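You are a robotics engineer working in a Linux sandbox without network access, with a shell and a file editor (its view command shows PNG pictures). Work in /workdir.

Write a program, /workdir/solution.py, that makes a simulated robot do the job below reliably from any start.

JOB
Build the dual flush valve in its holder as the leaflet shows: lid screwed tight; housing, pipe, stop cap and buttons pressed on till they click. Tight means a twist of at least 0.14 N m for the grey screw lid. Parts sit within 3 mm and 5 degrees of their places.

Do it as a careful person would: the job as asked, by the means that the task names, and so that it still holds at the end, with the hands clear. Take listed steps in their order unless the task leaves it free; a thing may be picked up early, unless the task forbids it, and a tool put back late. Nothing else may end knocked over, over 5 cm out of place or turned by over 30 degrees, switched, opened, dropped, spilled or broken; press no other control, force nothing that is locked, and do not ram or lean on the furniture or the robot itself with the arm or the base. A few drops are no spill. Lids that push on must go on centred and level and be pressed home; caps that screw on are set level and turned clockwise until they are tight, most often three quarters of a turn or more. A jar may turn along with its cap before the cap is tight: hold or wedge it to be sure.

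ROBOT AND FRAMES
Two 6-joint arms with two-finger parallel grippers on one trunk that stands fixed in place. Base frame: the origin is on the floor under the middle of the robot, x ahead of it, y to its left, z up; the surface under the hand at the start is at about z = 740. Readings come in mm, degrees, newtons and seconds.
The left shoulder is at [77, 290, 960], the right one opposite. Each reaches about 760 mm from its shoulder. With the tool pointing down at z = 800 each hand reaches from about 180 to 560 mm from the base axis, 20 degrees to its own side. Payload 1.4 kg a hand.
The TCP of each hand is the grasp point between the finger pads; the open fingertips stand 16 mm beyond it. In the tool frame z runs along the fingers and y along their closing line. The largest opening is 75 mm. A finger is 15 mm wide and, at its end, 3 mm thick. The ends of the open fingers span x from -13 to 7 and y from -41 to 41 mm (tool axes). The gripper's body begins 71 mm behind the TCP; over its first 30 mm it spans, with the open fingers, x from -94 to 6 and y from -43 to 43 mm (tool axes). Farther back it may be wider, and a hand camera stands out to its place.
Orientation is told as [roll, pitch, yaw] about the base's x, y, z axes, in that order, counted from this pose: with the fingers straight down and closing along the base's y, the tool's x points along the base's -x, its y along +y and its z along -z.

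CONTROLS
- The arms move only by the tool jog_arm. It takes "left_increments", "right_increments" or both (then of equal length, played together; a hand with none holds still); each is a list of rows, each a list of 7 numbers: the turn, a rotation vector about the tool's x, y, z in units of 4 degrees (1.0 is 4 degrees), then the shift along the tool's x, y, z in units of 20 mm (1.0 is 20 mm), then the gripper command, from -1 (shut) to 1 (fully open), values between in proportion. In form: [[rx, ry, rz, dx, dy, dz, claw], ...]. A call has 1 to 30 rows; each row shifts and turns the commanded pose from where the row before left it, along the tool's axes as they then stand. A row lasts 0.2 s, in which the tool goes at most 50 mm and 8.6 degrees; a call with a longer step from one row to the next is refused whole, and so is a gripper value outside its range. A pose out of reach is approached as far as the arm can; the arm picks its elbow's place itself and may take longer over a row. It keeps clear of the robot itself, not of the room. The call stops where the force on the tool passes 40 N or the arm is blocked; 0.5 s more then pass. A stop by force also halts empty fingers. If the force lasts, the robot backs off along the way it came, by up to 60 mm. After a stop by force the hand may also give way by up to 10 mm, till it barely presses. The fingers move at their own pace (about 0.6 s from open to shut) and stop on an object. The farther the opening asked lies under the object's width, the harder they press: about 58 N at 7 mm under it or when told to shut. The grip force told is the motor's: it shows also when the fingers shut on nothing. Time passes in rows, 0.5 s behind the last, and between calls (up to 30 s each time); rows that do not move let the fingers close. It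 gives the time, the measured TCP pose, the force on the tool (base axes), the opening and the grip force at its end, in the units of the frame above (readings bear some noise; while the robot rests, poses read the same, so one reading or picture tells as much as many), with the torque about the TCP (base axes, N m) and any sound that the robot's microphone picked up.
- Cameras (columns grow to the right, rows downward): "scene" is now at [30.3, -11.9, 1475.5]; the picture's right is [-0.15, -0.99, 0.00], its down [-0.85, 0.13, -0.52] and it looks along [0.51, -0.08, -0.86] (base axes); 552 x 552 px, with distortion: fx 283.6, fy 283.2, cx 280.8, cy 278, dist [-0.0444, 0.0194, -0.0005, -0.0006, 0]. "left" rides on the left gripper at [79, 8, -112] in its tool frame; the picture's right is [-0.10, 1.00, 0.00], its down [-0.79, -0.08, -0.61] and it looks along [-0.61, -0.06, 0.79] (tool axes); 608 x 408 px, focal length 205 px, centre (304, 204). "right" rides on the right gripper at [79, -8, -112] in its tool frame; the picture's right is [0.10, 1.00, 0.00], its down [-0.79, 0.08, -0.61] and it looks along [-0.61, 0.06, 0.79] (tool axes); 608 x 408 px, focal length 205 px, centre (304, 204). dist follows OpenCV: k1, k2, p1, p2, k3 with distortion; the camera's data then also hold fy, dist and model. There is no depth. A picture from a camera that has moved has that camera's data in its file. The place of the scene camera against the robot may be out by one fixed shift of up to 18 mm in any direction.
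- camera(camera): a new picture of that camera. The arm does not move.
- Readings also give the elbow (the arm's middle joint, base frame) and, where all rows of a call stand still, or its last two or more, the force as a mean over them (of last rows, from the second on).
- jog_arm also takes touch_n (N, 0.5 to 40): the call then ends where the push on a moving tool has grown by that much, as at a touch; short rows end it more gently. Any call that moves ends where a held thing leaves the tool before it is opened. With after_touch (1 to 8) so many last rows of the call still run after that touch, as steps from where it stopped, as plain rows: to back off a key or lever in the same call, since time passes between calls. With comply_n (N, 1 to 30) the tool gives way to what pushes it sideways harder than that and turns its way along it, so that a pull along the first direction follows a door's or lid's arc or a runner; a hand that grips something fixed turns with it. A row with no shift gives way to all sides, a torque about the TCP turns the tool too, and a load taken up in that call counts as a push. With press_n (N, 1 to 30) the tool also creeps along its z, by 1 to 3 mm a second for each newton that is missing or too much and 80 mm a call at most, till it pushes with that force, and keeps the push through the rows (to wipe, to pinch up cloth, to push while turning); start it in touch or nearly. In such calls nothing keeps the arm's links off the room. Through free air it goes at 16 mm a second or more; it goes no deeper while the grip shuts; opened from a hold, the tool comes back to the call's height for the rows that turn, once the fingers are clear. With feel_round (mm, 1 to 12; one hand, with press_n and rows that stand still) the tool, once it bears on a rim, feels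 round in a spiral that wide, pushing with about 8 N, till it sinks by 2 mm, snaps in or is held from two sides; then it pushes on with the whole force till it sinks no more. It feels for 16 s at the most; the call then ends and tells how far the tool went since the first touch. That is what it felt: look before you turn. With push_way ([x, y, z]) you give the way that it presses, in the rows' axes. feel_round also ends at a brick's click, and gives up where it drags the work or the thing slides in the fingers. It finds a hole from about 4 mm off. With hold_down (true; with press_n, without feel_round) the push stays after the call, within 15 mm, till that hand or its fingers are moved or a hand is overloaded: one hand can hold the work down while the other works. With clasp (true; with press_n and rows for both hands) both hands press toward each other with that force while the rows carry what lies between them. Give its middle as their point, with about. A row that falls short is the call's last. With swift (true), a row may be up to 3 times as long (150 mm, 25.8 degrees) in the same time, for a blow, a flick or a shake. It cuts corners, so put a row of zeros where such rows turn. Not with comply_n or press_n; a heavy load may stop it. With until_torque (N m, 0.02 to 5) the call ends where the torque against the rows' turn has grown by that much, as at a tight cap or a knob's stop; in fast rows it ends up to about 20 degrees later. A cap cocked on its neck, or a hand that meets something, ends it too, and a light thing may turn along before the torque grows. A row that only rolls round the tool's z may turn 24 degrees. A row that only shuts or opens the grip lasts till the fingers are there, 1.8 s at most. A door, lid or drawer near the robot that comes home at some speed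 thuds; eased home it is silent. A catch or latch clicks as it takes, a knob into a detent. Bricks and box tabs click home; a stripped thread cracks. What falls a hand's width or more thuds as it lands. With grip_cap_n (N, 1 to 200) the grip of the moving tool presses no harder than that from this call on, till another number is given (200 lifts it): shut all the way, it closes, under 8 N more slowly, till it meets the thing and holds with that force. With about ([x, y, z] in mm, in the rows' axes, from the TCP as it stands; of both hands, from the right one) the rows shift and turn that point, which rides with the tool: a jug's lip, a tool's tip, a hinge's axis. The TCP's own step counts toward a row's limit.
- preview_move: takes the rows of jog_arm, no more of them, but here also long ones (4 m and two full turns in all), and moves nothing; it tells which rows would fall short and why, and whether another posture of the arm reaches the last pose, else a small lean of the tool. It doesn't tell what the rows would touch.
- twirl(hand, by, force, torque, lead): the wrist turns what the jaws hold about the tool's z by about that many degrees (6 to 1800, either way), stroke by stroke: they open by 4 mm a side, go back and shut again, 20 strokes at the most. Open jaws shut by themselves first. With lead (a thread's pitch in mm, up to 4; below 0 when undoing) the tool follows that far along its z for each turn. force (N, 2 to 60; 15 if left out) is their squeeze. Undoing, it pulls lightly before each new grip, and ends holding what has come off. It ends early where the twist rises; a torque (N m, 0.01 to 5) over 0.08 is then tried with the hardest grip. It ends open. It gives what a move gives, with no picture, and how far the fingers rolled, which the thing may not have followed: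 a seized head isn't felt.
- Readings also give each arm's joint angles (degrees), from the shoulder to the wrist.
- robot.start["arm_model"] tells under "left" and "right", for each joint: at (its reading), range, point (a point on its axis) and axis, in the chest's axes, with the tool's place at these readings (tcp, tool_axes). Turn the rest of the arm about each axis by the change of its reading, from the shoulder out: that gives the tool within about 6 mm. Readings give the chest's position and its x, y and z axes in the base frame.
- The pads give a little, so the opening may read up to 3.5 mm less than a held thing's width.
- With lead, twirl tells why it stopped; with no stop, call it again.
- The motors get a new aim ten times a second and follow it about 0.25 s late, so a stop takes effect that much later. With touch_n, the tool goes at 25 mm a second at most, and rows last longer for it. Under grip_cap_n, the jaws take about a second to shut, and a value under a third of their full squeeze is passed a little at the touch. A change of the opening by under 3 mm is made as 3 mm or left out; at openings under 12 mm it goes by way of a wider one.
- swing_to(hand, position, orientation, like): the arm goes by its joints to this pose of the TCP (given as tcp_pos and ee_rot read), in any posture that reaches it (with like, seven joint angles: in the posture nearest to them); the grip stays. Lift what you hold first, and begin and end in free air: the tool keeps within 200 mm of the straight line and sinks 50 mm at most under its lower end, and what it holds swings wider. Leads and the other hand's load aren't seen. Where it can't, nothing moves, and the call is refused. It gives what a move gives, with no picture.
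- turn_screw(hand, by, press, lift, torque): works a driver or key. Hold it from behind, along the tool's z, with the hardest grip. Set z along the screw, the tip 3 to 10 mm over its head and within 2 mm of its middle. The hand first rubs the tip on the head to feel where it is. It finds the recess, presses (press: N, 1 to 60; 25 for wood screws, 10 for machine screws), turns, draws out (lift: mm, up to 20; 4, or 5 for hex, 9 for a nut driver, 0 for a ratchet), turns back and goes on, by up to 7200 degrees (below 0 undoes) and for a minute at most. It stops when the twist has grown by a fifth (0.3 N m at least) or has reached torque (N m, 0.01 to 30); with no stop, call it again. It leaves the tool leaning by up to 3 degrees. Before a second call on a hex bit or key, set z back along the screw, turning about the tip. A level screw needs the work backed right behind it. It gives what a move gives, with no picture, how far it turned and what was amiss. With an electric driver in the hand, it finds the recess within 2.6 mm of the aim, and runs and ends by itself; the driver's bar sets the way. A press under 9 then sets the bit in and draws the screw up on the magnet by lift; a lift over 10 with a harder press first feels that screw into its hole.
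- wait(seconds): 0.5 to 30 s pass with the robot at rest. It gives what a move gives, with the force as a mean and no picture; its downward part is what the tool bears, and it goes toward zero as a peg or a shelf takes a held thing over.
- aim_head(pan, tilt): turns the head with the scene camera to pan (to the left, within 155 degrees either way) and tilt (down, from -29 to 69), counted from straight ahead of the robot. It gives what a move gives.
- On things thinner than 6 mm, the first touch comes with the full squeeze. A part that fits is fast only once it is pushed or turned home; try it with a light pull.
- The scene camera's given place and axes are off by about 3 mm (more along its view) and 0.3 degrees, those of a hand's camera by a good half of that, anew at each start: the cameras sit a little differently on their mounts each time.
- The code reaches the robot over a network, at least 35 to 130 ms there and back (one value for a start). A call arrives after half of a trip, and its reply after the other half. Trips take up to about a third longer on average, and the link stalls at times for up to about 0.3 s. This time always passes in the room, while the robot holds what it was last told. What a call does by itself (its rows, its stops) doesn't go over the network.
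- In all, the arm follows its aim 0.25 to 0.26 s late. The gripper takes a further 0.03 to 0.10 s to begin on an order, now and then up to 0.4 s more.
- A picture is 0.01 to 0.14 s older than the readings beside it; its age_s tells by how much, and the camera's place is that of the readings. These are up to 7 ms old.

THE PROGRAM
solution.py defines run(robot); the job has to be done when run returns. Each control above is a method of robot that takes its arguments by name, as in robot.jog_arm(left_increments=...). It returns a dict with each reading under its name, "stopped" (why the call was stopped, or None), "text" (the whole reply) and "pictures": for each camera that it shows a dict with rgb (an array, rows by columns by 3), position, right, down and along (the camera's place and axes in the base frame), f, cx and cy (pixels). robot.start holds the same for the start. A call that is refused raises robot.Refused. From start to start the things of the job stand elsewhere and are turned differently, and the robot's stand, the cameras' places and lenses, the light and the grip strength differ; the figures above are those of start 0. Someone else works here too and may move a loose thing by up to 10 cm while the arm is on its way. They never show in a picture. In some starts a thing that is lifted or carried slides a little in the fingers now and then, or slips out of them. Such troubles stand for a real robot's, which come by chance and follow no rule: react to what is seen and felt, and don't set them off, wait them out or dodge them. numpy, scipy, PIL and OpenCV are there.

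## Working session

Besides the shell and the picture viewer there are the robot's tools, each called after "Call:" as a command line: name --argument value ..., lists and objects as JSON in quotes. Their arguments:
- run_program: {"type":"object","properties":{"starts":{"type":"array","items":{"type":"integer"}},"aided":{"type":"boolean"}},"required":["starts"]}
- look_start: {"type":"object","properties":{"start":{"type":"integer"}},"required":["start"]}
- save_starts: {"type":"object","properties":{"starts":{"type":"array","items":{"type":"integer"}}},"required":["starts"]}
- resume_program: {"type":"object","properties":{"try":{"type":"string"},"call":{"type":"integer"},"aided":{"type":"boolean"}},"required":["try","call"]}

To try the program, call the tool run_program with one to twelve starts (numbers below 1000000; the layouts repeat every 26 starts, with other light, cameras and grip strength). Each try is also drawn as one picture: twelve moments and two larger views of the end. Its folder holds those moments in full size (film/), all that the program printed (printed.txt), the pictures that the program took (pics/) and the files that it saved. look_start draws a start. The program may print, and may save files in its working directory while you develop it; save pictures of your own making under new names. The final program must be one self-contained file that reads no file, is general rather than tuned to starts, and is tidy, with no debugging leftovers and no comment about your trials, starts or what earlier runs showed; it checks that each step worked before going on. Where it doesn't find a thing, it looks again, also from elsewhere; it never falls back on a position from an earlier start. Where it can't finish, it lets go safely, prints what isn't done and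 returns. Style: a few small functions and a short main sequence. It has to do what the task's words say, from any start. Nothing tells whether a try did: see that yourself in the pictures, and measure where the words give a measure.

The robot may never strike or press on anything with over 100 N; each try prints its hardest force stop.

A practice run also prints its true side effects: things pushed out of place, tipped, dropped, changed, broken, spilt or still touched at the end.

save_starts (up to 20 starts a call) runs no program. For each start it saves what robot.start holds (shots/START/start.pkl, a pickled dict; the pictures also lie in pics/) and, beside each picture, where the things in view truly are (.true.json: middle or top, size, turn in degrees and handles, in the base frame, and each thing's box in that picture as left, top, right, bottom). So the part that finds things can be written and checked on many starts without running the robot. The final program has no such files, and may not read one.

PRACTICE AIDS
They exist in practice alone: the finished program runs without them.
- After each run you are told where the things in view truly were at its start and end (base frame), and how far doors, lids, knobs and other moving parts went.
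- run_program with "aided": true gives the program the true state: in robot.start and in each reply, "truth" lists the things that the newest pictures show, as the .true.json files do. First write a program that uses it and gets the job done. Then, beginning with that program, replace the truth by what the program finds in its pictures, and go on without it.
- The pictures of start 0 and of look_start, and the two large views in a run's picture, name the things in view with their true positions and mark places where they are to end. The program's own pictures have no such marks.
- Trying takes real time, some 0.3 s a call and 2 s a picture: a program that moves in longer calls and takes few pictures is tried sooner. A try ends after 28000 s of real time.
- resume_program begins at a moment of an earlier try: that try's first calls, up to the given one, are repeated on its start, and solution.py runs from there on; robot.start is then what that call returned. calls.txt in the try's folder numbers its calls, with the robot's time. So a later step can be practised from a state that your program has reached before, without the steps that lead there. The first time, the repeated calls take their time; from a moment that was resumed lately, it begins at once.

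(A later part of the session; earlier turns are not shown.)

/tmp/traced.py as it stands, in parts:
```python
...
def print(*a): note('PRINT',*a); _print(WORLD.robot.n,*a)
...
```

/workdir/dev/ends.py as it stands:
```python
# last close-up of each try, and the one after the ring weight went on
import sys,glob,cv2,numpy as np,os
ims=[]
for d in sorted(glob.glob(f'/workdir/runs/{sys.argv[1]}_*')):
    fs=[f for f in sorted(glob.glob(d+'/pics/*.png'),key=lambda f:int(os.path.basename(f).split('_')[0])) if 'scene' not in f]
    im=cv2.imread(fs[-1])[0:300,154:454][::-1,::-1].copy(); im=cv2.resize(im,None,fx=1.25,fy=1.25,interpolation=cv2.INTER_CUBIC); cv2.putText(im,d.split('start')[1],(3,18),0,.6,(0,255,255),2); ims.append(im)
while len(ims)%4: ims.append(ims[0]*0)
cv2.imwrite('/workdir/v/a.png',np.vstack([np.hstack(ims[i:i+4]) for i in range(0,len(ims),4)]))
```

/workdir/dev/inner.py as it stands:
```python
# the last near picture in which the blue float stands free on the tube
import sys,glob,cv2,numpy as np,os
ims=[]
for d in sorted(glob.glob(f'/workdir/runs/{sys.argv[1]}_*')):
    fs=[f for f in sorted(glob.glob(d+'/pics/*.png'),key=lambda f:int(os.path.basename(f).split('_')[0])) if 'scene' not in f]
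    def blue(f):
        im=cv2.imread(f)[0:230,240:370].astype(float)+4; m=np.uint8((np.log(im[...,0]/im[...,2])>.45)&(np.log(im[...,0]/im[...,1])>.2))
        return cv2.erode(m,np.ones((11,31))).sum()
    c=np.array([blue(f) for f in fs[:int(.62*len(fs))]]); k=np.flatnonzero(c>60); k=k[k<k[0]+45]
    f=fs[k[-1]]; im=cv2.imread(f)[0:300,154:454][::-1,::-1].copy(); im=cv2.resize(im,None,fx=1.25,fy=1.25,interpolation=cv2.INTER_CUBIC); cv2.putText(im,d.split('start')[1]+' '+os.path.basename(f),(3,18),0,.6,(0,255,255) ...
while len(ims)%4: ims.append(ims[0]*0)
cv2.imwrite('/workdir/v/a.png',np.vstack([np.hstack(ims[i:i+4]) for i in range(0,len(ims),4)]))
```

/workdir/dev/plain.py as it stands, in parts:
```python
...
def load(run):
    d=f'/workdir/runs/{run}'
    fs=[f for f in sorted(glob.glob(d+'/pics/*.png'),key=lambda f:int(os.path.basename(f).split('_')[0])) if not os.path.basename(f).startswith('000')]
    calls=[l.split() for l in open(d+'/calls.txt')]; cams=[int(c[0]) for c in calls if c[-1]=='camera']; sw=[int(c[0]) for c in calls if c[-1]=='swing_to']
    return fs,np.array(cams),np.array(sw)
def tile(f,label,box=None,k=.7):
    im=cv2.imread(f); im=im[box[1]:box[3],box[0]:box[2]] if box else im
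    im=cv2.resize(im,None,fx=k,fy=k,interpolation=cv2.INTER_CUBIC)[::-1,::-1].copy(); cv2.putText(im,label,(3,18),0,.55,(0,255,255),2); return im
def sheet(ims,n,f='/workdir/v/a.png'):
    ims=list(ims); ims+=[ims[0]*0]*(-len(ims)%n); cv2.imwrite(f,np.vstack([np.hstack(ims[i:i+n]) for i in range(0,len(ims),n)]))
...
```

Call:
run_program --starts '[215,216,217,218,219,220,221,222,223,224,225,226]'

```text
start 215: the program ran to its end; ended at 1299 s after 644 calls; force stops 0; side effects: none; picture: runs/063_start215/film.png
truly, at the start (base frame, mm): valve seat middle [378.0, 219.0, 798.0], turned 115.0 degrees; red seal washer middle [435.0, -105.0, 758.0], turned -100.0 degrees; grey lift tube middle [606.0, -220.0, 788.0], turned 158.0 degrees; blue float middle [450.0, -304.0, 755.0], turned -83.0 degrees; steel ring weight middle [331.0, 93.0, 744.0], turned -78.0 degrees; green float middle [555.0, -109.0, 754.0], turned -121.0 degrees; white valve housing middle [362.0, 342.0, 768.0], turned 148.0 degrees; black overflow pipe middle [416.0, -217.0, 808.0], turned -100.0 degrees; yellow stop cap middle [305.0, -102.0, 747.0], turned -146.0 degrees; grey screw lid middle [303.0, -2.0, 751.0], turned -108.0 degrees; large flush button middle [280.0, 167.0, 748.0], turned -21.0 degrees; small flush button middle [356.0, 464.0, 748.0], turned -140.0 degrees; peg board middle [426.0, -163.0, 757.0], turned -100.0 degrees
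truly, at the end (base frame, mm): valve seat middle [447.0, 47.0, 806.0], turned -91.0 degrees; grey lift tube middle [448.0, 50.0, 830.0], turned -173.0 degrees; green float middle [449.0, 98.0, 820.0], turned 175.0 degrees; white valve housing middle [448.0, 50.0, 828.0], turned 88.0 degrees; black overflow pipe middle [446.0, 3.0, 831.0], turned -28.0 degrees; yellow stop cap middle [449.0, 98.0, 862.0], turned 77.0 degrees; grey screw lid middle [448.0, 50.0, 886.0], turned -93.0 degrees; large flush button middle [448.0, 60.0, 898.0], turned -94.0 degrees; small flush button middle [447.0, 35.0, 898.0], turned -93.0 degrees
Trying again: the seal washer does not sit right.
Trying again: the fingers missed the seal washer.
Trying again: the fingers missed the seal washer.
The valve is built.

start 216: the program ran to its end; ended at 1152 s after 574 calls; force stops 0; side effects: none; picture: runs/063_start216/film.png
truly, at the start (base frame, mm): valve seat middle [397.0, -248.0, 798.0], turned -134.0 degrees; red seal washer middle [581.0, -407.0, 758.0], turned -97.0 degrees; grey lift tube middle [635.0, -230.0, 788.0], turned 51.0 degrees; blue float middle [587.0, -18.0, 755.0], turned 56.0 degrees; steel ring weight middle [493.0, -441.0, 744.0], turned 16.0 degrees; green float middle [404.0, -390.0, 754.0], turned -90.0 degrees; white valve housing middle [716.0, -9.0, 768.0], turned -54.0 degrees; black overflow pipe middle [567.0, -519.0, 808.0], turned -97.0 degrees; grey screw lid middle [562.0, 178.0, 751.0], turned -65.0 degrees; large flush button middle [315.0, 20.0, 748.0], turned -72.0 degrees; small flush button middle [483.0, -41.0, 748.0], turned -80.0 degrees; peg board middle [573.0, -465.0, 757.0], turned -97.0 degrees
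truly, at the end (base frame, mm): valve seat middle [497.0, -203.0, 806.0], turned -91.0 degrees; grey lift tube middle [497.0, -200.0, 830.0], turned 21.0 degrees; green float middle [498.0, -152.0, 820.0], turned 103.0 degrees; white valve housing middle [497.0, -200.0, 828.0], turned 179.0 degrees; black overflow pipe middle [496.0, -247.0, 831.0], turned 7.0 degrees; yellow stop cap middle [498.0, -152.0, 862.0], turned 33.0 degrees; grey screw lid middle [497.0, -200.0, 886.0], turned -92.0 degrees; large flush button middle [497.0, -190.0, 898.0], turned -90.0 degrees; small flush button middle [497.0, -215.0, 898.0], turned -90.0 degrees; peg board middle [575.0, -466.0, 757.0], turned -96.0 degrees
The valve is built.

start 217: the program ran to its end; ended at 1224 s after 596 calls; force stops 0; side effects: none; picture: runs/063_start217/film.png
truly, at the start (base frame, mm): valve seat middle [470.0, 61.0, 798.0], turned 96.0 degrees; red seal washer middle [475.0, -246.0, 758.0], turned -103.0 degrees; grey lift tube middle [558.0, -291.0, 788.0], turned 32.0 degrees; blue float middle [319.0, -143.0, 755.0], turned 156.0 degrees; steel ring weight middle [372.0, 59.0, 744.0], turned 80.0 degrees; green float middle [346.0, -294.0, 754.0], turned 113.0 degrees; white valve housing middle [349.0, 182.0, 768.0], turned -138.0 degrees; black overflow pipe middle [449.0, -356.0, 808.0], turned -103.0 degrees; yellow stop cap middle [300.0, -405.0, 747.0], turned -31.0 degrees; grey screw lid middle [554.0, -147.0, 751.0], turned 87.0 degrees; large flush button middle [558.0, 71.0, 748.0], turned -77.0 degrees; small flush button middle [463.0, 318.0, 748.0], turned 57.0 degrees; peg board middle [462.0, -303.0, 757.0], turned -103.0 degrees
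truly, at the end (base frame, mm): valve seat middle [447.0, -103.0, 806.0], turned -89.0 degrees; grey lift tube middle [447.0, -100.0, 830.0], turned 4.0 degrees; green float middle [446.0, -52.0, 820.0], turned -154.0 degrees; white valve housing middle [447.0, -100.0, 828.0], turned 91.0 degrees; black overflow pipe middle [447.0, -147.0, 831.0], turned -28.0 degrees; yellow stop cap middle [446.0, -52.0, 862.0], turned 60.0 degrees; grey screw lid middle [447.0, -100.0, 886.0], turned -88.0 degrees; large flush button middle [446.0, -89.0, 898.0], turned -88.0 degrees; small flush button middle [447.0, -115.0, 898.0], turned -86.0 degrees; peg board middle [461.0, -303.0, 757.0], turned -104.0 degrees
Trying again: the small button is not where it was.
The valve is built.

start 218: the program ran to its end; ended at 1651 s after 762 calls; force stops 0; side effects: none; picture: runs/063_start218/film.png
truly, at the start (base frame, mm): valve seat middle [619.0, 201.0, 798.0], turned -142.0 degrees; red seal washer middle [607.0, -99.0, 758.0], turned -62.0 degrees; grey lift tube middle [478.0, -229.0, 788.0], turned 58.0 degrees; blue float middle [370.0, -15.0, 755.0], turned -88.0 degrees; steel ring weight middle [360.0, 124.0, 744.0], turned 177.0 degrees; green float middle [370.0, -325.0, 754.0], turned -79.0 degrees; white valve housing middle [359.0, 287.0, 768.0], turned -179.0 degrees; yellow stop cap middle [374.0, 59.0, 747.0], turned 140.0 degrees; grey screw lid middle [642.0, 49.0, 751.0], turned 60.0 degrees; large flush button middle [512.0, 174.0, 748.0], turned -150.0 degrees; small flush button middle [507.0, 390.0, 748.0], turned -3.0 degrees; peg board middle [634.0, -150.0, 757.0], turned -62.0 degrees
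truly, at the end (base frame, mm): valve seat middle [497.0, -3.0, 806.0], turned -91.0 degrees; grey lift tube middle [498.0, -1.0, 830.0], turned 71.0 degrees; green float middle [499.0, 48.0, 820.0], turned -112.0 degrees; white valve housing middle [497.0, 0.0, 828.0], turned 179.0 degrees; black overflow pipe middle [497.0, -47.0, 831.0], turned 11.0 degrees; yellow stop cap middle [498.0, 48.0, 862.0], turned -41.0 degrees; grey screw lid middle [497.0, 0.0, 886.0], turned -90.0 degrees; large flush button middle [497.0, 10.0, 898.0], turned -90.0 degrees; small flush button middle [498.0, -16.0, 898.0], turned -89.0 degrees
Trying again: the large button is not where it was.
The valve is built.

start 219: the program ran to its end; ended at 1394 s after 648 calls; force stops 0; side effects: none; picture: runs/063_start219/film.png
truly, at the start (base frame, mm): valve seat middle [592.0, -54.0, 798.0], turned 171.0 degrees; red seal washer middle [475.0, -210.0, 758.0], turned -94.0 degrees; grey lift tube middle [635.0, 27.0, 788.0], turned -83.0 degrees; blue float middle [240.0, -243.0, 755.0], turned -36.0 degrees; steel ring weight middle [378.0, -91.0, 744.0], turned -147.0 degrees; green float middle [359.0, -443.0, 754.0], turned -151.0 degrees; white valve housing middle [547.0, 122.0, 768.0], turned 8.0 degrees; black overflow pipe middle [467.0, -323.0, 808.0], turned -94.0 degrees; yellow stop cap middle [374.0, -217.0, 747.0], turned 23.0 degrees; grey screw lid middle [286.0, -37.0, 751.0], turned 73.0 degrees; large flush button middle [423.0, 76.0, 748.0], turned -63.0 degrees; small flush button middle [604.0, 246.0, 748.0], turned 155.0 degrees; peg board middle [471.0, -268.0, 757.0], turned -94.0 degrees
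truly, at the end (base frame, mm): valve seat middle [447.0, -53.0, 806.0], turned -91.0 degrees; grey lift tube middle [447.0, -50.0, 830.0], turned -83.0 degrees; green float middle [448.0, -2.0, 820.0], turned -61.0 degrees; white valve housing middle [447.0, -50.0, 828.0], turned 90.0 degrees; black overflow pipe middle [447.0, -97.0, 831.0], turned -21.0 degrees; yellow stop cap middle [448.0, -2.0, 862.0], turned 36.0 degrees; grey screw lid middle [447.0, -50.0, 886.0], turned -90.0 degrees; large flush button middle [447.0, -39.0, 898.0], turned -90.0 degrees; small flush button middle [447.0, -65.0, 898.0], turned -89.0 degrees; peg board middle [470.0, -268.0, 757.0], turned -95.0 degrees
The valve is built.

start 220: the program ran to its end; ended at 1258 s after 623 calls; force stops 0; side effects: none; picture: runs/063_start220/film.png
truly, at the start (base frame, mm): valve seat middle [363.0, -202.0, 798.0], turned -171.0 degrees; red seal washer middle [557.0, -309.0, 758.0], turned -100.0 degrees; grey lift tube middle [689.0, -275.0, 788.0], turned -4.0 degrees; blue float middle [639.0, -123.0, 755.0], turned -57.0 degrees; steel ring weight middle [419.0, -470.0, 744.0], turned -54.0 degrees; green float middle [400.0, -277.0, 754.0], turned -123.0 degrees; white valve housing middle [580.0, 64.0, 768.0], turned 8.0 degrees; black overflow pipe middle [537.0, -420.0, 808.0], turned -100.0 degrees; yellow stop cap middle [312.0, -319.0, 747.0], turned -62.0 degrees; grey screw lid middle [383.0, -86.0, 751.0], turned 128.0 degrees; large flush button middle [401.0, 62.0, 748.0], turned 133.0 degrees; small flush button middle [344.0, 82.0, 748.0], turned -165.0 degrees; peg board middle [547.0, -366.0, 757.0], turned -100.0 degrees
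truly, at the end (base frame, mm): valve seat middle [497.0, -153.0, 806.0], turned -91.0 degrees; red seal washer middle [497.0, -150.0, 780.0], turned -57.0 degrees; grey lift tube middle [497.0, -150.0, 830.0], turned -22.0 degrees; blue float middle [497.0, -150.0, 825.0], turned -45.0 degrees; steel ring weight middle [496.0, -150.0, 845.0], turned -23.0 degrees; green float middle [499.0, -102.0, 820.0], turned -34.0 degrees; white valve housing middle [497.0, -150.0, 828.0], turned 178.0 degrees; black overflow pipe middle [496.0, -197.0, 831.0], turned -10.0 degrees; yellow stop cap middle [498.0, -102.0, 862.0], turned 117.0 degrees; grey screw lid middle [497.0, -150.0, 886.0], turned -90.0 degrees; large flush button middle [498.0, -140.0, 898.0], turned -91.0 degrees; small flush button middle [497.0, -165.0, 898.0], turned -90.0 degrees
The valve is built.

start 221: the program ran to its end; ended at 1656 s after 800 calls; force stops 0; side effects: none; picture: runs/063_start221/film.png
truly, at the start (base frame, mm): valve seat middle [601.0, 120.0, 798.0], turned -120.0 degrees; red seal washer middle [506.0, -226.0, 758.0], turned -87.0 degrees; grey lift tube middle [622.0, -73.0, 755.0], turned -96.0 degrees; blue float middle [408.0, -249.0, 755.0], turned 176.0 degrees; steel ring weight middle [650.0, -261.0, 744.0], turned 164.0 degrees; green float middle [319.0, 2.0, 754.0], turned 84.0 degrees; white valve housing middle [396.0, 187.0, 768.0], turned -110.0 degrees; black overflow pipe middle [513.0, -339.0, 808.0], turned -87.0 degrees; yellow stop cap middle [600.0, -407.0, 747.0], turned 177.0 degrees; grey screw lid middle [406.0, 59.0, 751.0], turned 6.0 degrees; large flush button middle [503.0, 323.0, 748.0], turned 140.0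 degrees; small flush button middle [481.0, 177.0, 748.0], turned 47.0 degrees; peg board middle [510.0, -284.0, 757.0], turned -87.0 degrees
truly, at the end (base frame, mm): valve seat middle [497.0, -53.0, 806.0], turned -89.0 degrees; grey lift tube middle [497.0, -50.0, 830.0], turned -61.0 degrees; green float middle [497.0, -3.0, 820.0], turned 129.0 degrees; white valve housing middle [497.0, -50.0, 828.0], turned 91.0 degrees; black overflow pipe middle [498.0, -97.0, 831.0], turned -23.0 degrees; yellow stop cap middle [496.0, -2.0, 862.0], turned -122.0 degrees; grey screw lid middle [497.0, -50.0, 886.0], turned -90.0 degrees; large flush button middle [497.0, -40.0, 898.0], turned -90.0 degrees; small flush button middle [497.0, -65.0, 898.0], turned -90.0 degrees
Trying again: the stop cap is not where it was.
Trying again: the large button is badly held.
Trying again: the large button is badly held.
The valve is built.

start 222: the program ran to its end; ended at 1303 s after 653 calls; force stops 0; side effects: none; picture: runs/063_start222/film.png
truly, at the start (base frame, mm): valve seat middle [255.0, 99.0, 798.0], turned -125.0 degrees; red seal washer middle [528.0, -269.0, 758.0], turned -94.0 degrees; grey lift tube middle [323.0, -380.0, 788.0], turned -78.0 degrees; blue float middle [581.0, -187.0, 755.0], turned -141.0 degrees; steel ring weight middle [411.0, -283.0, 744.0], turned -141.0 degrees; green float middle [343.0, -49.0, 754.0], turned 57.0 degrees; white valve housing middle [507.0, 81.0, 768.0], turned 179.0 degrees; black overflow pipe middle [521.0, -382.0, 808.0], turned -94.0 degrees; yellow stop cap middle [651.0, -228.0, 747.0], turned -174.0 degrees; grey screw lid middle [384.0, 39.0, 751.0], turned 104.0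 degrees; large flush button middle [591.0, -33.0, 748.0], turned -92.0 degrees; small flush button middle [515.0, -63.0, 748.0], turned 22.0 degrees; peg board middle [524.0, -327.0, 757.0], turned -94.0 degrees
truly, at the end (base frame, mm): valve seat middle [447.0, -103.0, 806.0], turned -89.0 degrees; red seal washer middle [446.0, -100.0, 780.0], turned -136.0 degrees; grey lift tube middle [447.0, -100.0, 830.0], turned -18.0 degrees; blue float middle [447.0, -100.0, 825.0], turned -82.0 degrees; steel ring weight middle [448.0, -100.0, 845.0], turned 175.0 degrees; green float middle [446.0, -52.0, 820.0], turned 54.0 degrees; white valve housing middle [447.0, -100.0, 828.0], turned 91.0 degrees; black overflow pipe middle [448.0, -147.0, 831.0], turned -17.0 degrees; yellow stop cap middle [446.0, -52.0, 862.0], turned -173.0 degrees; grey screw lid middle [447.0, -100.0, 886.0], turned -89.0 degrees; large flush button middle [447.0, -90.0, 898.0], turned -88.0 degrees; small flush button middle [447.0, -115.0, 898.0], turned -89.0 degrees
The valve is built.

start 223: the program ran to its end; ended at 1221 s after 599 calls; force stops 0; side effects: none; picture: runs/063_start223/film.png
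truly, at the start (base frame, mm): valve seat middle [559.0, -239.0, 798.0], turned 25.0 degrees; red seal washer middle [364.0, -303.0, 758.0], turned -135.0 degrees; grey lift tube middle [326.0, -491.0, 788.0], turned 52.0 degrees; blue float middle [429.0, -355.0, 755.0], turned 131.0 degrees; steel ring weight middle [312.0, -36.0, 744.0], turned -104.0 degrees; green float middle [242.0, -121.0, 754.0], turned -58.0 degrees; white valve housing middle [476.0, 41.0, 768.0], turned 136.0 degrees; black overflow pipe middle [284.0, -383.0, 808.0], turned -135.0 degrees; yellow stop cap middle [316.0, -216.0, 747.0], turned 53.0 degrees; grey screw lid middle [673.0, 219.0, 751.0], turned -104.0 degrees; large flush button middle [722.0, -109.0, 748.0], turned 100.0 degrees; small flush button middle [544.0, -88.0, 748.0], turned -33.0 degrees; peg board middle [323.0, -344.0, 757.0], turned -135.0 degrees; valve leaflet middle [659.0, -397.0, 873.0], turned -135.0 degrees
truly, at the end (base frame, mm): valve seat middle [420.0, -142.0, 806.0], turned -136.0 degrees; red seal washer middle [421.0, -140.0, 780.0], turned 90.0 degrees; grey lift tube middle [422.0, -140.0, 830.0], turned -114.0 degrees; green float middle [456.0, -106.0, 820.0], turned 3.0 degrees; white valve housing middle [422.0, -140.0, 828.0], turned -133.0 degrees; black overflow pipe middle [388.0, -173.0, 831.0], turned -105.0 degrees; yellow stop cap middle [456.0, -106.0, 862.0], turned -7.0 degrees; grey screw lid middle [422.0, -140.0, 886.0], turned -133.0 degrees; large flush button middle [429.0, -132.0, 898.0], turned -131.0 degrees; small flush button middle [412.0, -151.0, 898.0], turned -133.0 degrees; peg board middle [325.0, -345.0, 757.0], turned -134.0 degrees; valve carton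 middle [355.0, -779.0, 790.0], turned -141.0 degrees
Trying again: the arm cannot get there.
The valve is built.

start 224: the program ran to its end; ended at 1471 s after 709 calls; force stops 0; side effects: none; picture: runs/063_start224/film.png
truly, at the start (base frame, mm): valve seat middle [610.0, 36.0, 798.0], turned 115.0 degrees; red seal washer middle [594.0, -190.0, 758.0], turned -115.0 degrees; grey lift tube middle [386.0, -276.0, 788.0], turned 93.0 degrees; blue float middle [400.0, -100.0, 755.0], turned 1.0 degrees; steel ring weight middle [338.0, -415.0, 744.0], turned -169.0 degrees; green float middle [638.0, -424.0, 754.0], turned -26.0 degrees; white valve housing middle [446.0, 129.0, 768.0], turned -31.0 degrees; black overflow pipe middle [545.0, -292.0, 808.0], turned -115.0 degrees; yellow stop cap middle [405.0, -412.0, 747.0], turned -29.0 degrees; grey screw lid middle [313.0, -81.0, 751.0], turned 4.0 degrees; large flush button middle [705.0, 242.0, 748.0], turned 119.0 degrees; small flush button middle [420.0, 15.0, 748.0], turned -140.0 degrees; peg board middle [569.0, -242.0, 757.0], turned -115.0 degrees
truly, at the end (base frame, mm): valve seat middle [497.0, -103.0, 806.0], turned -91.0 degrees; grey lift tube middle [497.0, -100.0, 830.0], turned 108.0 degrees; blue float middle [497.0, -99.0, 825.0], turned 177.0 degrees; green float middle [499.0, -52.0, 820.0], turned 77.0 degrees; white valve housing middle [497.0, -100.0, 828.0], turned 178.0 degrees; black overflow pipe middle [496.0, -147.0, 831.0], turned -41.0 degrees; yellow stop cap middle [498.0, -52.0, 862.0], turned 44.0 degrees; grey screw lid middle [497.0, -100.0, 886.0], turned -91.0 degrees; large flush button middle [497.0, -90.0, 898.0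], turned -91.0 degrees; small flush button middle [497.0, -116.0, 898.0], turned -90.0 degrees
Trying again: the housing lies differently.
Trying again: the housing lies differently.
The valve is built.

start 225: the program ran to its end; ended at 1604 s after 743 calls; force stops 0; side effects: none; picture: runs/063_start225/film.png
truly, at the start (base frame, mm): valve seat middle [302.0, 1.0, 798.0], turned -55.0 degrees; red seal washer middle [492.0, -244.0, 758.0], turned -159.0 degrees; grey lift tube middle [516.0, 56.0, 755.0], turned -46.0 degrees; blue float middle [389.0, 74.0, 755.0], turned -109.0 degrees; steel ring weight middle [256.0, -229.0, 744.0], turned -64.0 degrees; green float middle [197.0, -424.0, 754.0], turned -113.0 degrees; white valve housing middle [661.0, -31.0, 768.0], turned -133.0 degrees; black overflow pipe middle [387.0, -286.0, 808.0], turned -159.0 degrees; yellow stop cap middle [180.0, -243.0, 747.0], turned -160.0 degrees; grey screw lid middle [459.0, 221.0, 751.0], turned 135.0 degrees; large flush button middle [541.0, -93.0, 748.0], turned -163.0 degrees; small flush button middle [564.0, 210.0, 748.0], turned -124.0 degrees; valve carton middle [355.0, -708.0, 790.0], turned -141.0 degrees; peg board middle [438.0, -266.0, 757.0], turned -159.0 degrees
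truly, at the end (base frame, mm): valve seat middle [420.0, -71.0, 806.0], turned -136.0 degrees; red seal washer middle [421.0, -69.0, 780.0], turned -172.0 degrees; grey lift tube middle [422.0, -69.0, 830.0], turned -19.0 degrees; green float middle [456.0, -35.0, 820.0], turned -34.0 degrees; white valve housing middle [422.0, -69.0, 828.0], turned 132.0 degrees; black overflow pipe middle [388.0, -102.0, 831.0], turned -134.0 degrees; yellow stop cap middle [456.0, -35.0, 862.0], turned -26.0 degrees; grey screw lid middle [422.0, -69.0, 886.0], turned -136.0 degrees; large flush button middle [430.0, -62.0, 898.0], turned -134.0 degrees; small flush button middle [411.0, -79.0, 898.0], turned -135.0 degrees; valve carton middle [355.0, -708.0, 790.0], turned -141.0 degrees; peg board middle [439.0, -265.0, 757.0], turned -158.0 degrees
Trying again: the housing lies differently.
Trying again: the small button is not where it was.
The valve is built.

start 226: the program ran to its end; ended at 1426 s after 679 calls; force stops 0; side effects: none; picture: runs/063_start226/film.png
truly, at the start (base frame, mm): valve seat middle [370.0, 153.0, 798.0], turned 173.0 degrees; red seal washer middle [614.0, -148.0, 758.0], turned -98.0 degrees; grey lift tube middle [288.0, -336.0, 788.0], turned 134.0 degrees; blue float middle [308.0, -160.0, 755.0], turned 130.0 degrees; steel ring weight middle [481.0, -183.0, 744.0], turned 124.0 degrees; green float middle [446.0, -261.0, 754.0], turned 6.0 degrees; white valve housing middle [306.0, 338.0, 768.0], turned -121.0 degrees; black overflow pipe middle [597.0, -260.0, 808.0], turned -98.0 degrees; yellow stop cap middle [315.0, -99.0, 747.0], turned 61.0 degrees; grey screw lid middle [618.0, -5.0,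 751.0], turned 41.0 degrees; large flush button middle [273.0, 7.0, 748.0], turned -169.0 degrees; small flush button middle [530.0, 280.0, 748.0], turned 129.0 degrees; peg board middle [605.0, -205.0, 757.0], turned -98.0 degrees
truly, at the end (base frame, mm): valve seat middle [447.0, -53.0, 806.0], turned -91.0 degrees; grey lift tube middle [447.0, -50.0, 830.0], turned 55.0 degrees; green float middle [448.0, -2.0, 820.0], turned 92.0 degrees; white valve housing middle [447.0, -50.0, 828.0], turned 179.0 degrees; black overflow pipe middle [446.0, -97.0, 831.0], turned -26.0 degrees; yellow stop cap middle [448.0, -2.0, 862.0], turned 73.0 degrees; grey screw lid middle [447.0, -50.0, 886.0], turned -90.0 degrees; large flush button middle [447.0, -40.0, 898.0], turned -89.0 degrees; small flush button middle [447.0, -66.0, 898.0], turned -89.0 degrees
Trying again: the green float is not where it was.
The valve is built.
```

```bash
cd /workdir && python dev/ends.py 063 && cp v/a.png v/ends063.png && cat > dev/ring2.py <<'EOF'
# pictures just after the ring weight was let go: fingers opened over the float, found from the calls around it
import sys,glob,cv2,numpy as np,os
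ims=[]
num=lambda f:int(os.path.basename(f).split('_')[0])
for d in sorted(glob.glob(f'/workdir/runs/{sys.argv[1]}_*')):
    fs=[f for f in sorted(glob.glob(d+'/pics/*.png'),key=num) if 'scene' not in f]
    def blue(f,k):
        im=cv2.imread(f)[0:260,220:390].astype(float)+4; m=np.uint8((np.log(im[...,0]/im[...,2])>.35)&(np.log(im[...,0]/im[...,1])>.15))
        return cv2.erode(m,np.ones(k)).sum()
    def red(f):
        im=cv2.imread(f)[0:260,220:390].astype(float)+4
        return ((np.log(im[...,2]/im[...,1])>.65)&(np.abs(np.log(im[...,1]/im[...,0]))<.25)).sum()
    c=[f for f in fs[:int(.65*len(fs))] if blue(f,(4,14))>10 and red(f)>8]
    print(d[-3:],[num(f) for f in c])
EOF
python dev/ring2.py 063; python dev/inner.py 063 && cp v/a.png v/inner063.png
```

```text
215 [6, 240, 242, 246, 249, 252, 258, 260, 321]
216 [9, 159, 161, 165, 172, 177, 180, 186, 188, 224]
217 [167, 170, 178, 186, 189, 196, 212, 215, 220, 223, 227, 229, 257]
218 [0, 2, 154, 157, 159, 162, 165, 167, 178, 185, 188, 195, 197, 212, 214, 221, 230, 233, 237, 239, 283, 288, 299, 302, 305, 314, 317, 320, 327]
219 [0, 2, 6, 152, 155, 157, 160, 167, 169, 210, 221, 224, 229, 240, 243, 247, 249, 307, 316]
220 [2, 9, 15, 32, 142, 145, 151, 154, 161, 163, 178, 182, 188, 192, 198, 200, 231, 334]
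221 [9, 82, 86, 92, 95, 203, 206, 216, 219, 226, 228, 242, 245, 252, 256, 259, 263, 265, 290, 383, 390, 392, 399, 402, 408]
222 [15, 73, 77, 88, 168, 181, 183, 194, 201, 204, 210, 212, 225, 227, 231, 233, 236, 241, 300, 307, 355, 359, 363, 367, 376, 378]
223 [0, 2, 9, 15, 125, 176, 179, 190, 193, 199, 202, 237]
224 [0, 2, 12, 76, 80, 84, 96, 108, 111, 119, 121, 137, 139, 167, 180, 183, 194, 196, 199, 207, 209, 253, 272, 274, 280, 290, 295, 298, 302, 377, 379, 387, 393, 411, 415, 421, 424, 428]
225 [101, 103, 107, 131, 173, 175, 181, 184, 190, 206, 209, 216, 218, 221, 228, 230, 259, 263]
226 [188, 194, 248, 253, 255, 280, 291, 298, 302, 308]
```

View /workdir/v/ends063.png

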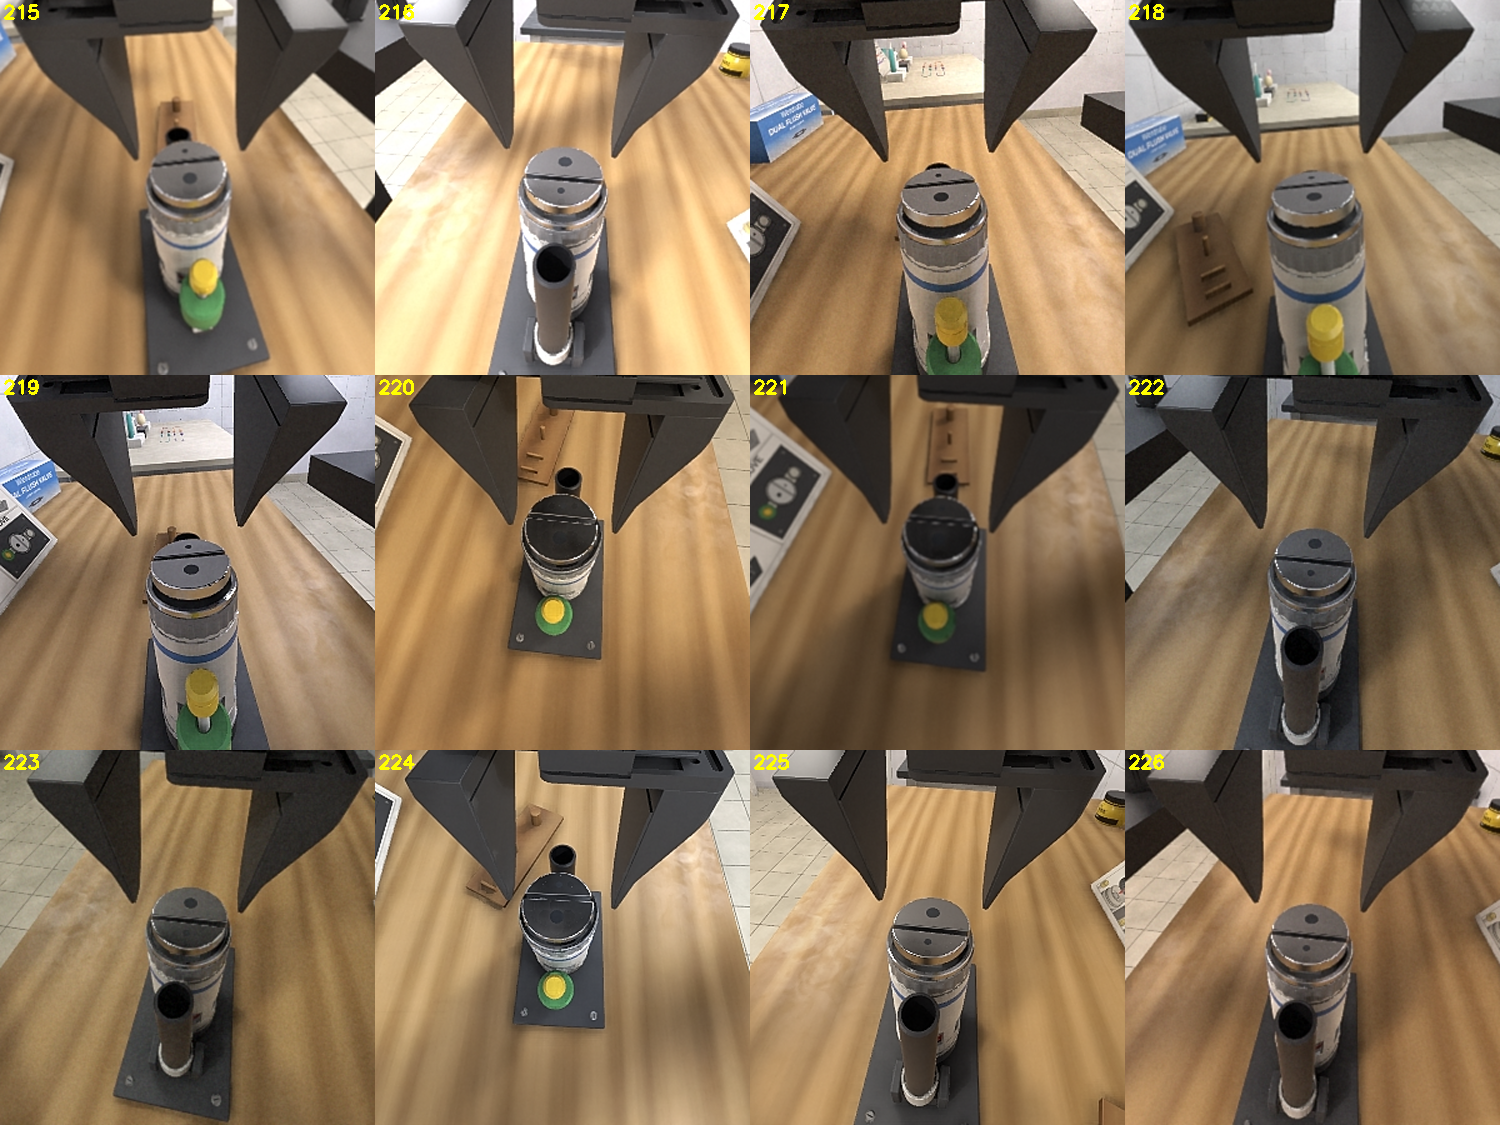

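View /workdir/v/inner063.png

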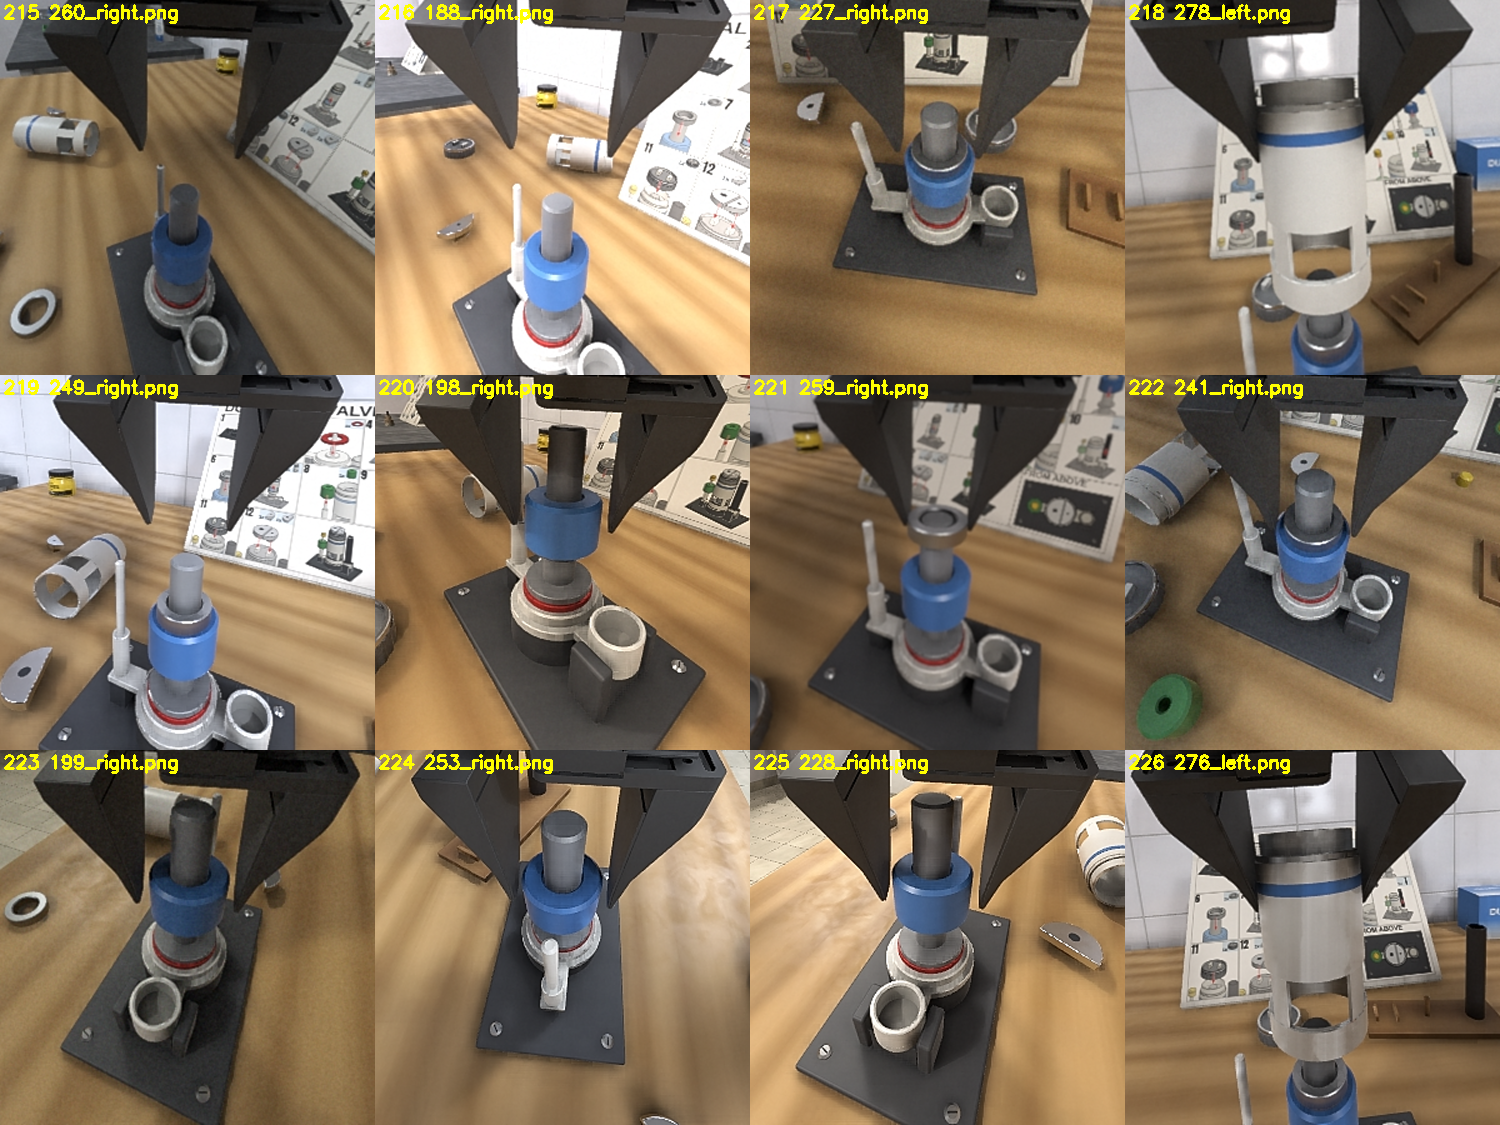

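```bash
cd /workdir && python - <<'EOF'
import cv2,numpy as np,glob
ims=[]
for n,k in ((215,321),(216,224),(221,265),(223,237),(224,302),(225,263),(218,239),(226,255)):
    f=glob.glob(f'runs/063_start{n}/pics/{k:03d}_[lr]*.png')[0]
    im=cv2.imread(f)[0:240,184:424][::-1,::-1].copy(); im=cv2.resize(im,None,fx=1.55,fy=1.55,interpolation=cv2.INTER_CUBIC); cv2.putText(im,f'{n} {k}',(3,18),0,.6,(0,255,255),2); ims.append(im)
cv2.imwrite('v/a.png',np.vstack([np.hstack(ims[:4]),np.hstack(ims[4:])]))
EOF
cat runs/06[23]_start*/printed.txt | sort | uniq -c | sort -rn; grep -l "Trying again" runs/06[23]_start*/printed.txt | wc -l; for d in runs/06[23]_start*; do cmp -s $d/solution.py solution.py || echo DIFF $d; done
```

```text
     24 The valve is built.
      5 Trying again: the housing lies differently.
      2 Trying again: the small button is not where it was.
      2 Trying again: the large button is not where it was.
      2 Trying again: the large button is badly held.
      2 Trying again: the housing is not where it was.
      2 Trying again: the fingers missed the seal washer.
      2 Trying again: stopped in row 7 (right hand): the held thing left the tool; the commanded pose is now the measured one.
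      1 Trying again: the valve seat is not where it was.
      1 Trying again: the valve seat does not sit right.
      1 Trying again: the stop cap is not where it was.
      1 Trying again: the small button does not click.
      1 Trying again: the seal washer does not sit right.
      1 Trying again: the screw lid is not where it was.
      1 Trying again: the ring weight is not where it was.
      1 Trying again: the ring weight is not seen at its place.
      1 Trying again: the large button does not click.
      1 Trying again: the green float is not where it was.
      1 Trying again: the green float is not seen at its place.
      1 Trying again: the arm cannot get there.
17
```

View /workdir/v/a.png

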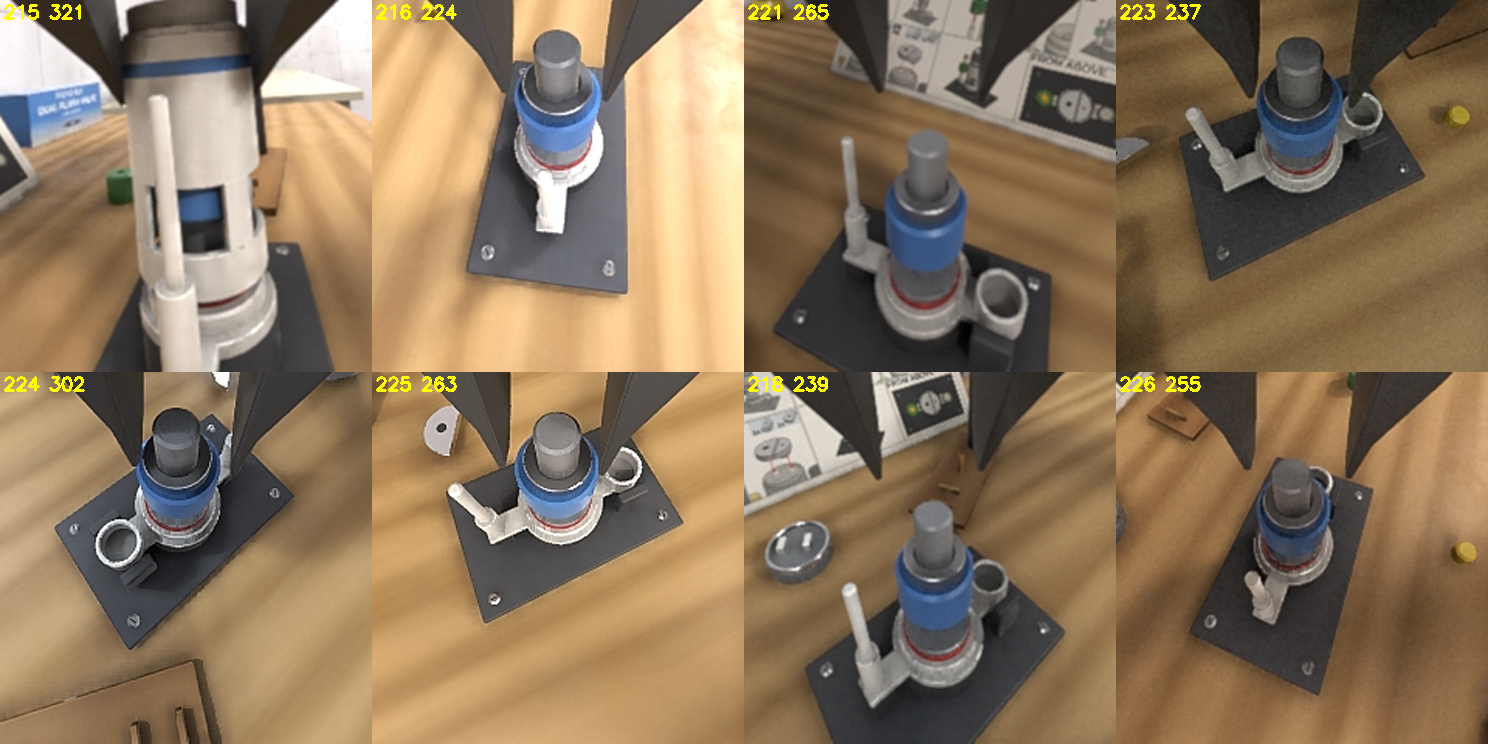

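```bash
cd /workdir && ls runs/063_start215/pics | grep png | awk -F_ '$1>262 && $1<320' | tr '\n' ' '; echo; cat dev/plain.py; cat runs/062_start203/printed.txt; sed -n 1,12p runs/062_start203/calls.txt; grep -v -E "camera$|jog_arm$" runs/062_start203/calls.txt runs/062_start212/calls.txt | head
```

```text
264_left.png 267_left.png 269_left.png 272_left.png 274_left.png 276_left.png 286_left.png 288_left.png 291_left.png 296_left.png 298_left.png 300_left.png 305_left.png 308_left.png 311_left.png 314_left.png 316_left.png 
# helpers for a plain run's pictures
import glob,cv2,numpy as np,os,json
def load(run):
    d=f'/workdir/runs/{run}'
    fs=[f for f in sorted(glob.glob(d+'/pics/*.png'),key=lambda f:int(os.path.basename(f).split('_')[0])) if not os.path.basename(f).startswith('000')]
    calls=[l.split() for l in open(d+'/calls.txt')]; cams=[int(c[0]) for c in calls if c[-1]=='camera']; sw=[int(c[0]) for c in calls if c[-1]=='swing_to']
    return fs,np.array(cams),np.array(sw)
def tile(f,label,box=None,k=.7):
    im=cv2.imread(f); im=im[box[1]:box[3],box[0]:box[2]] if box else im
    im=cv2.resize(im,None,fx=k,fy=k,interpolation=cv2.INTER_CUBIC)[::-1,::-1].copy(); cv2.putText(im,label,(3,18),0,.55,(0,255,255),2); return im
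def sheet(ims,n,f='/workdir/v/a.png'):
    ims=list(ims); ims+=[ims[0]*0]*(-len(ims)%n); cv2.imwrite(f,np.vstack([np.hstack(ims[i:i+n]) for i in range(0,len(ims),n)]))
def where(f): d=json.load(open(f[:-3]+'json')); return [round(x) for x in d['position']],[round(x,2) for x in d['along']]
Trying again: the valve seat does not sit right.
Trying again: stopped in row 7 (right hand): the held thing left the tool; the commanded pose is now the measured one.
Trying again: the small button does not click.
The valve is built.
1 0.5 s camera
2 1.6 s camera
3 5.0 s jog_arm
4 10.8 s jog_arm
5 10.8 s camera
6 14.1 s jog_arm
7 14.2 s camera
8 18.6 s jog_arm
9 18.6 s camera
10 26.2 s jog_arm
11 26.3 s camera
12 33.9 s jog_arm
runs/062_start203/calls.txt:63 174.7 s swing_to
runs/062_start203/calls.txt:86 219.3 s swing_to
runs/062_start203/calls.txt:113 272.3 s swing_to
runs/062_start203/calls.txt:121 288.8 s swing_to
runs/062_start203/calls.txt:127 300.1 s swing_to
runs/062_start203/calls.txt:176 400.0 s swing_to
runs/062_start203/calls.txt:207 457.5 s swing_to
runs/062_start203/calls.txt:221 484.0 s swing_to
runs/062_start203/calls.txt:225 487.9 s swing_to
runs/062_start203/calls.txt:258 555.4 s swing_to
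```

```bash
cd /workdir && python - <<'EOF'
import sys; sys.path.insert(0,'dev')
from plain import *
B=(154,0,454,260)
sheet([tile(f'runs/063_start215/pics/{k}_left.png',f'215 {k}',B,1.2) for k in (291,296,298,300)],4,'/workdir/v/r215.png')
for run,lo,hi,name in (('062_start203',60,215,'s203'),):
    fs,c,s=load(run); n=lambda f:int(os.path.basename(f).split('_')[0])
    fs=[f for f in fs if lo<=n(f)<=hi and 'scene' not in f]
    print(len(fs))
    sheet([tile(f,os.path.basename(f)[:-4],B,.55) for f in fs],10,f'/workdir/v/{name}.png')
EOF
```

```text
30
```

View /workdir/v/r215.png

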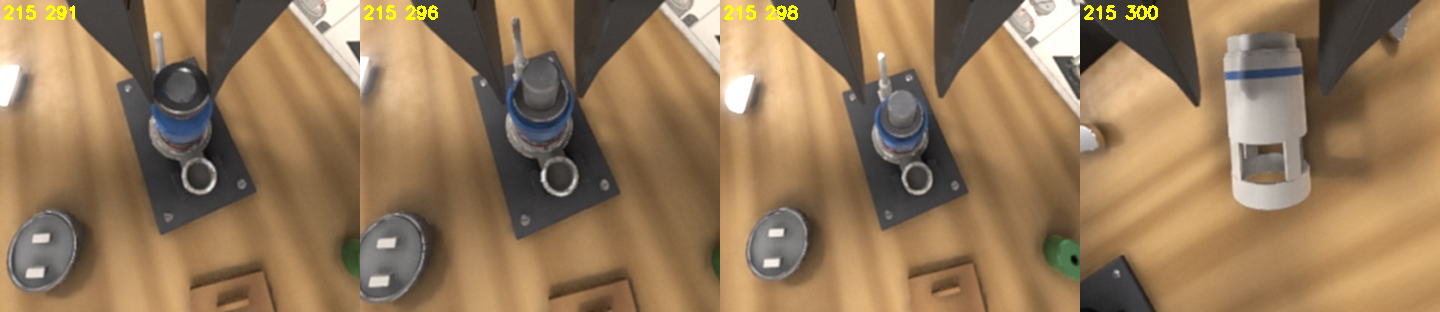

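View /workdir/v/s203.png

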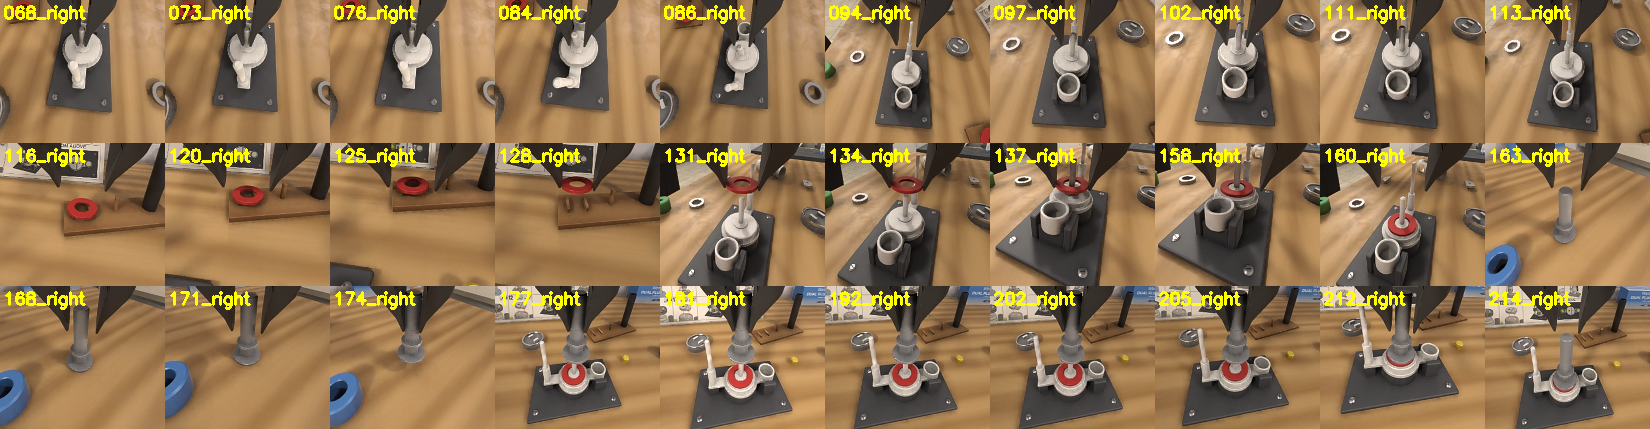

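```bash
cd /workdir && python - <<'EOF'
import sys; sys.path.insert(0,'dev')
from plain import *
B=(124,0,484,300); n=lambda f:int(os.path.basename(f).split('_')[0])
def show(specs,name):
    ims=[]
    for run,lo,hi in specs:
        fs,c,s=load(run); fs=[f for f in fs if lo<=n(f)<=hi and 'scene' not in f]
        t=[tile(f,run[-3:]+' '+os.path.basename(f)[:5],B,.45) for f in fs]; t+=[t[0]*0]*(-len(t)%10); ims+=t
    sheet(ims,10,f'/workdir/v/{name}.png')
show((('062_start207',182,259),('062_start208',255,350)),'d1')
show((('062_start203',215,790),),'d2')
show((('062_start212',30,400),),'d3')
EOF
```

```text
(no output)
```

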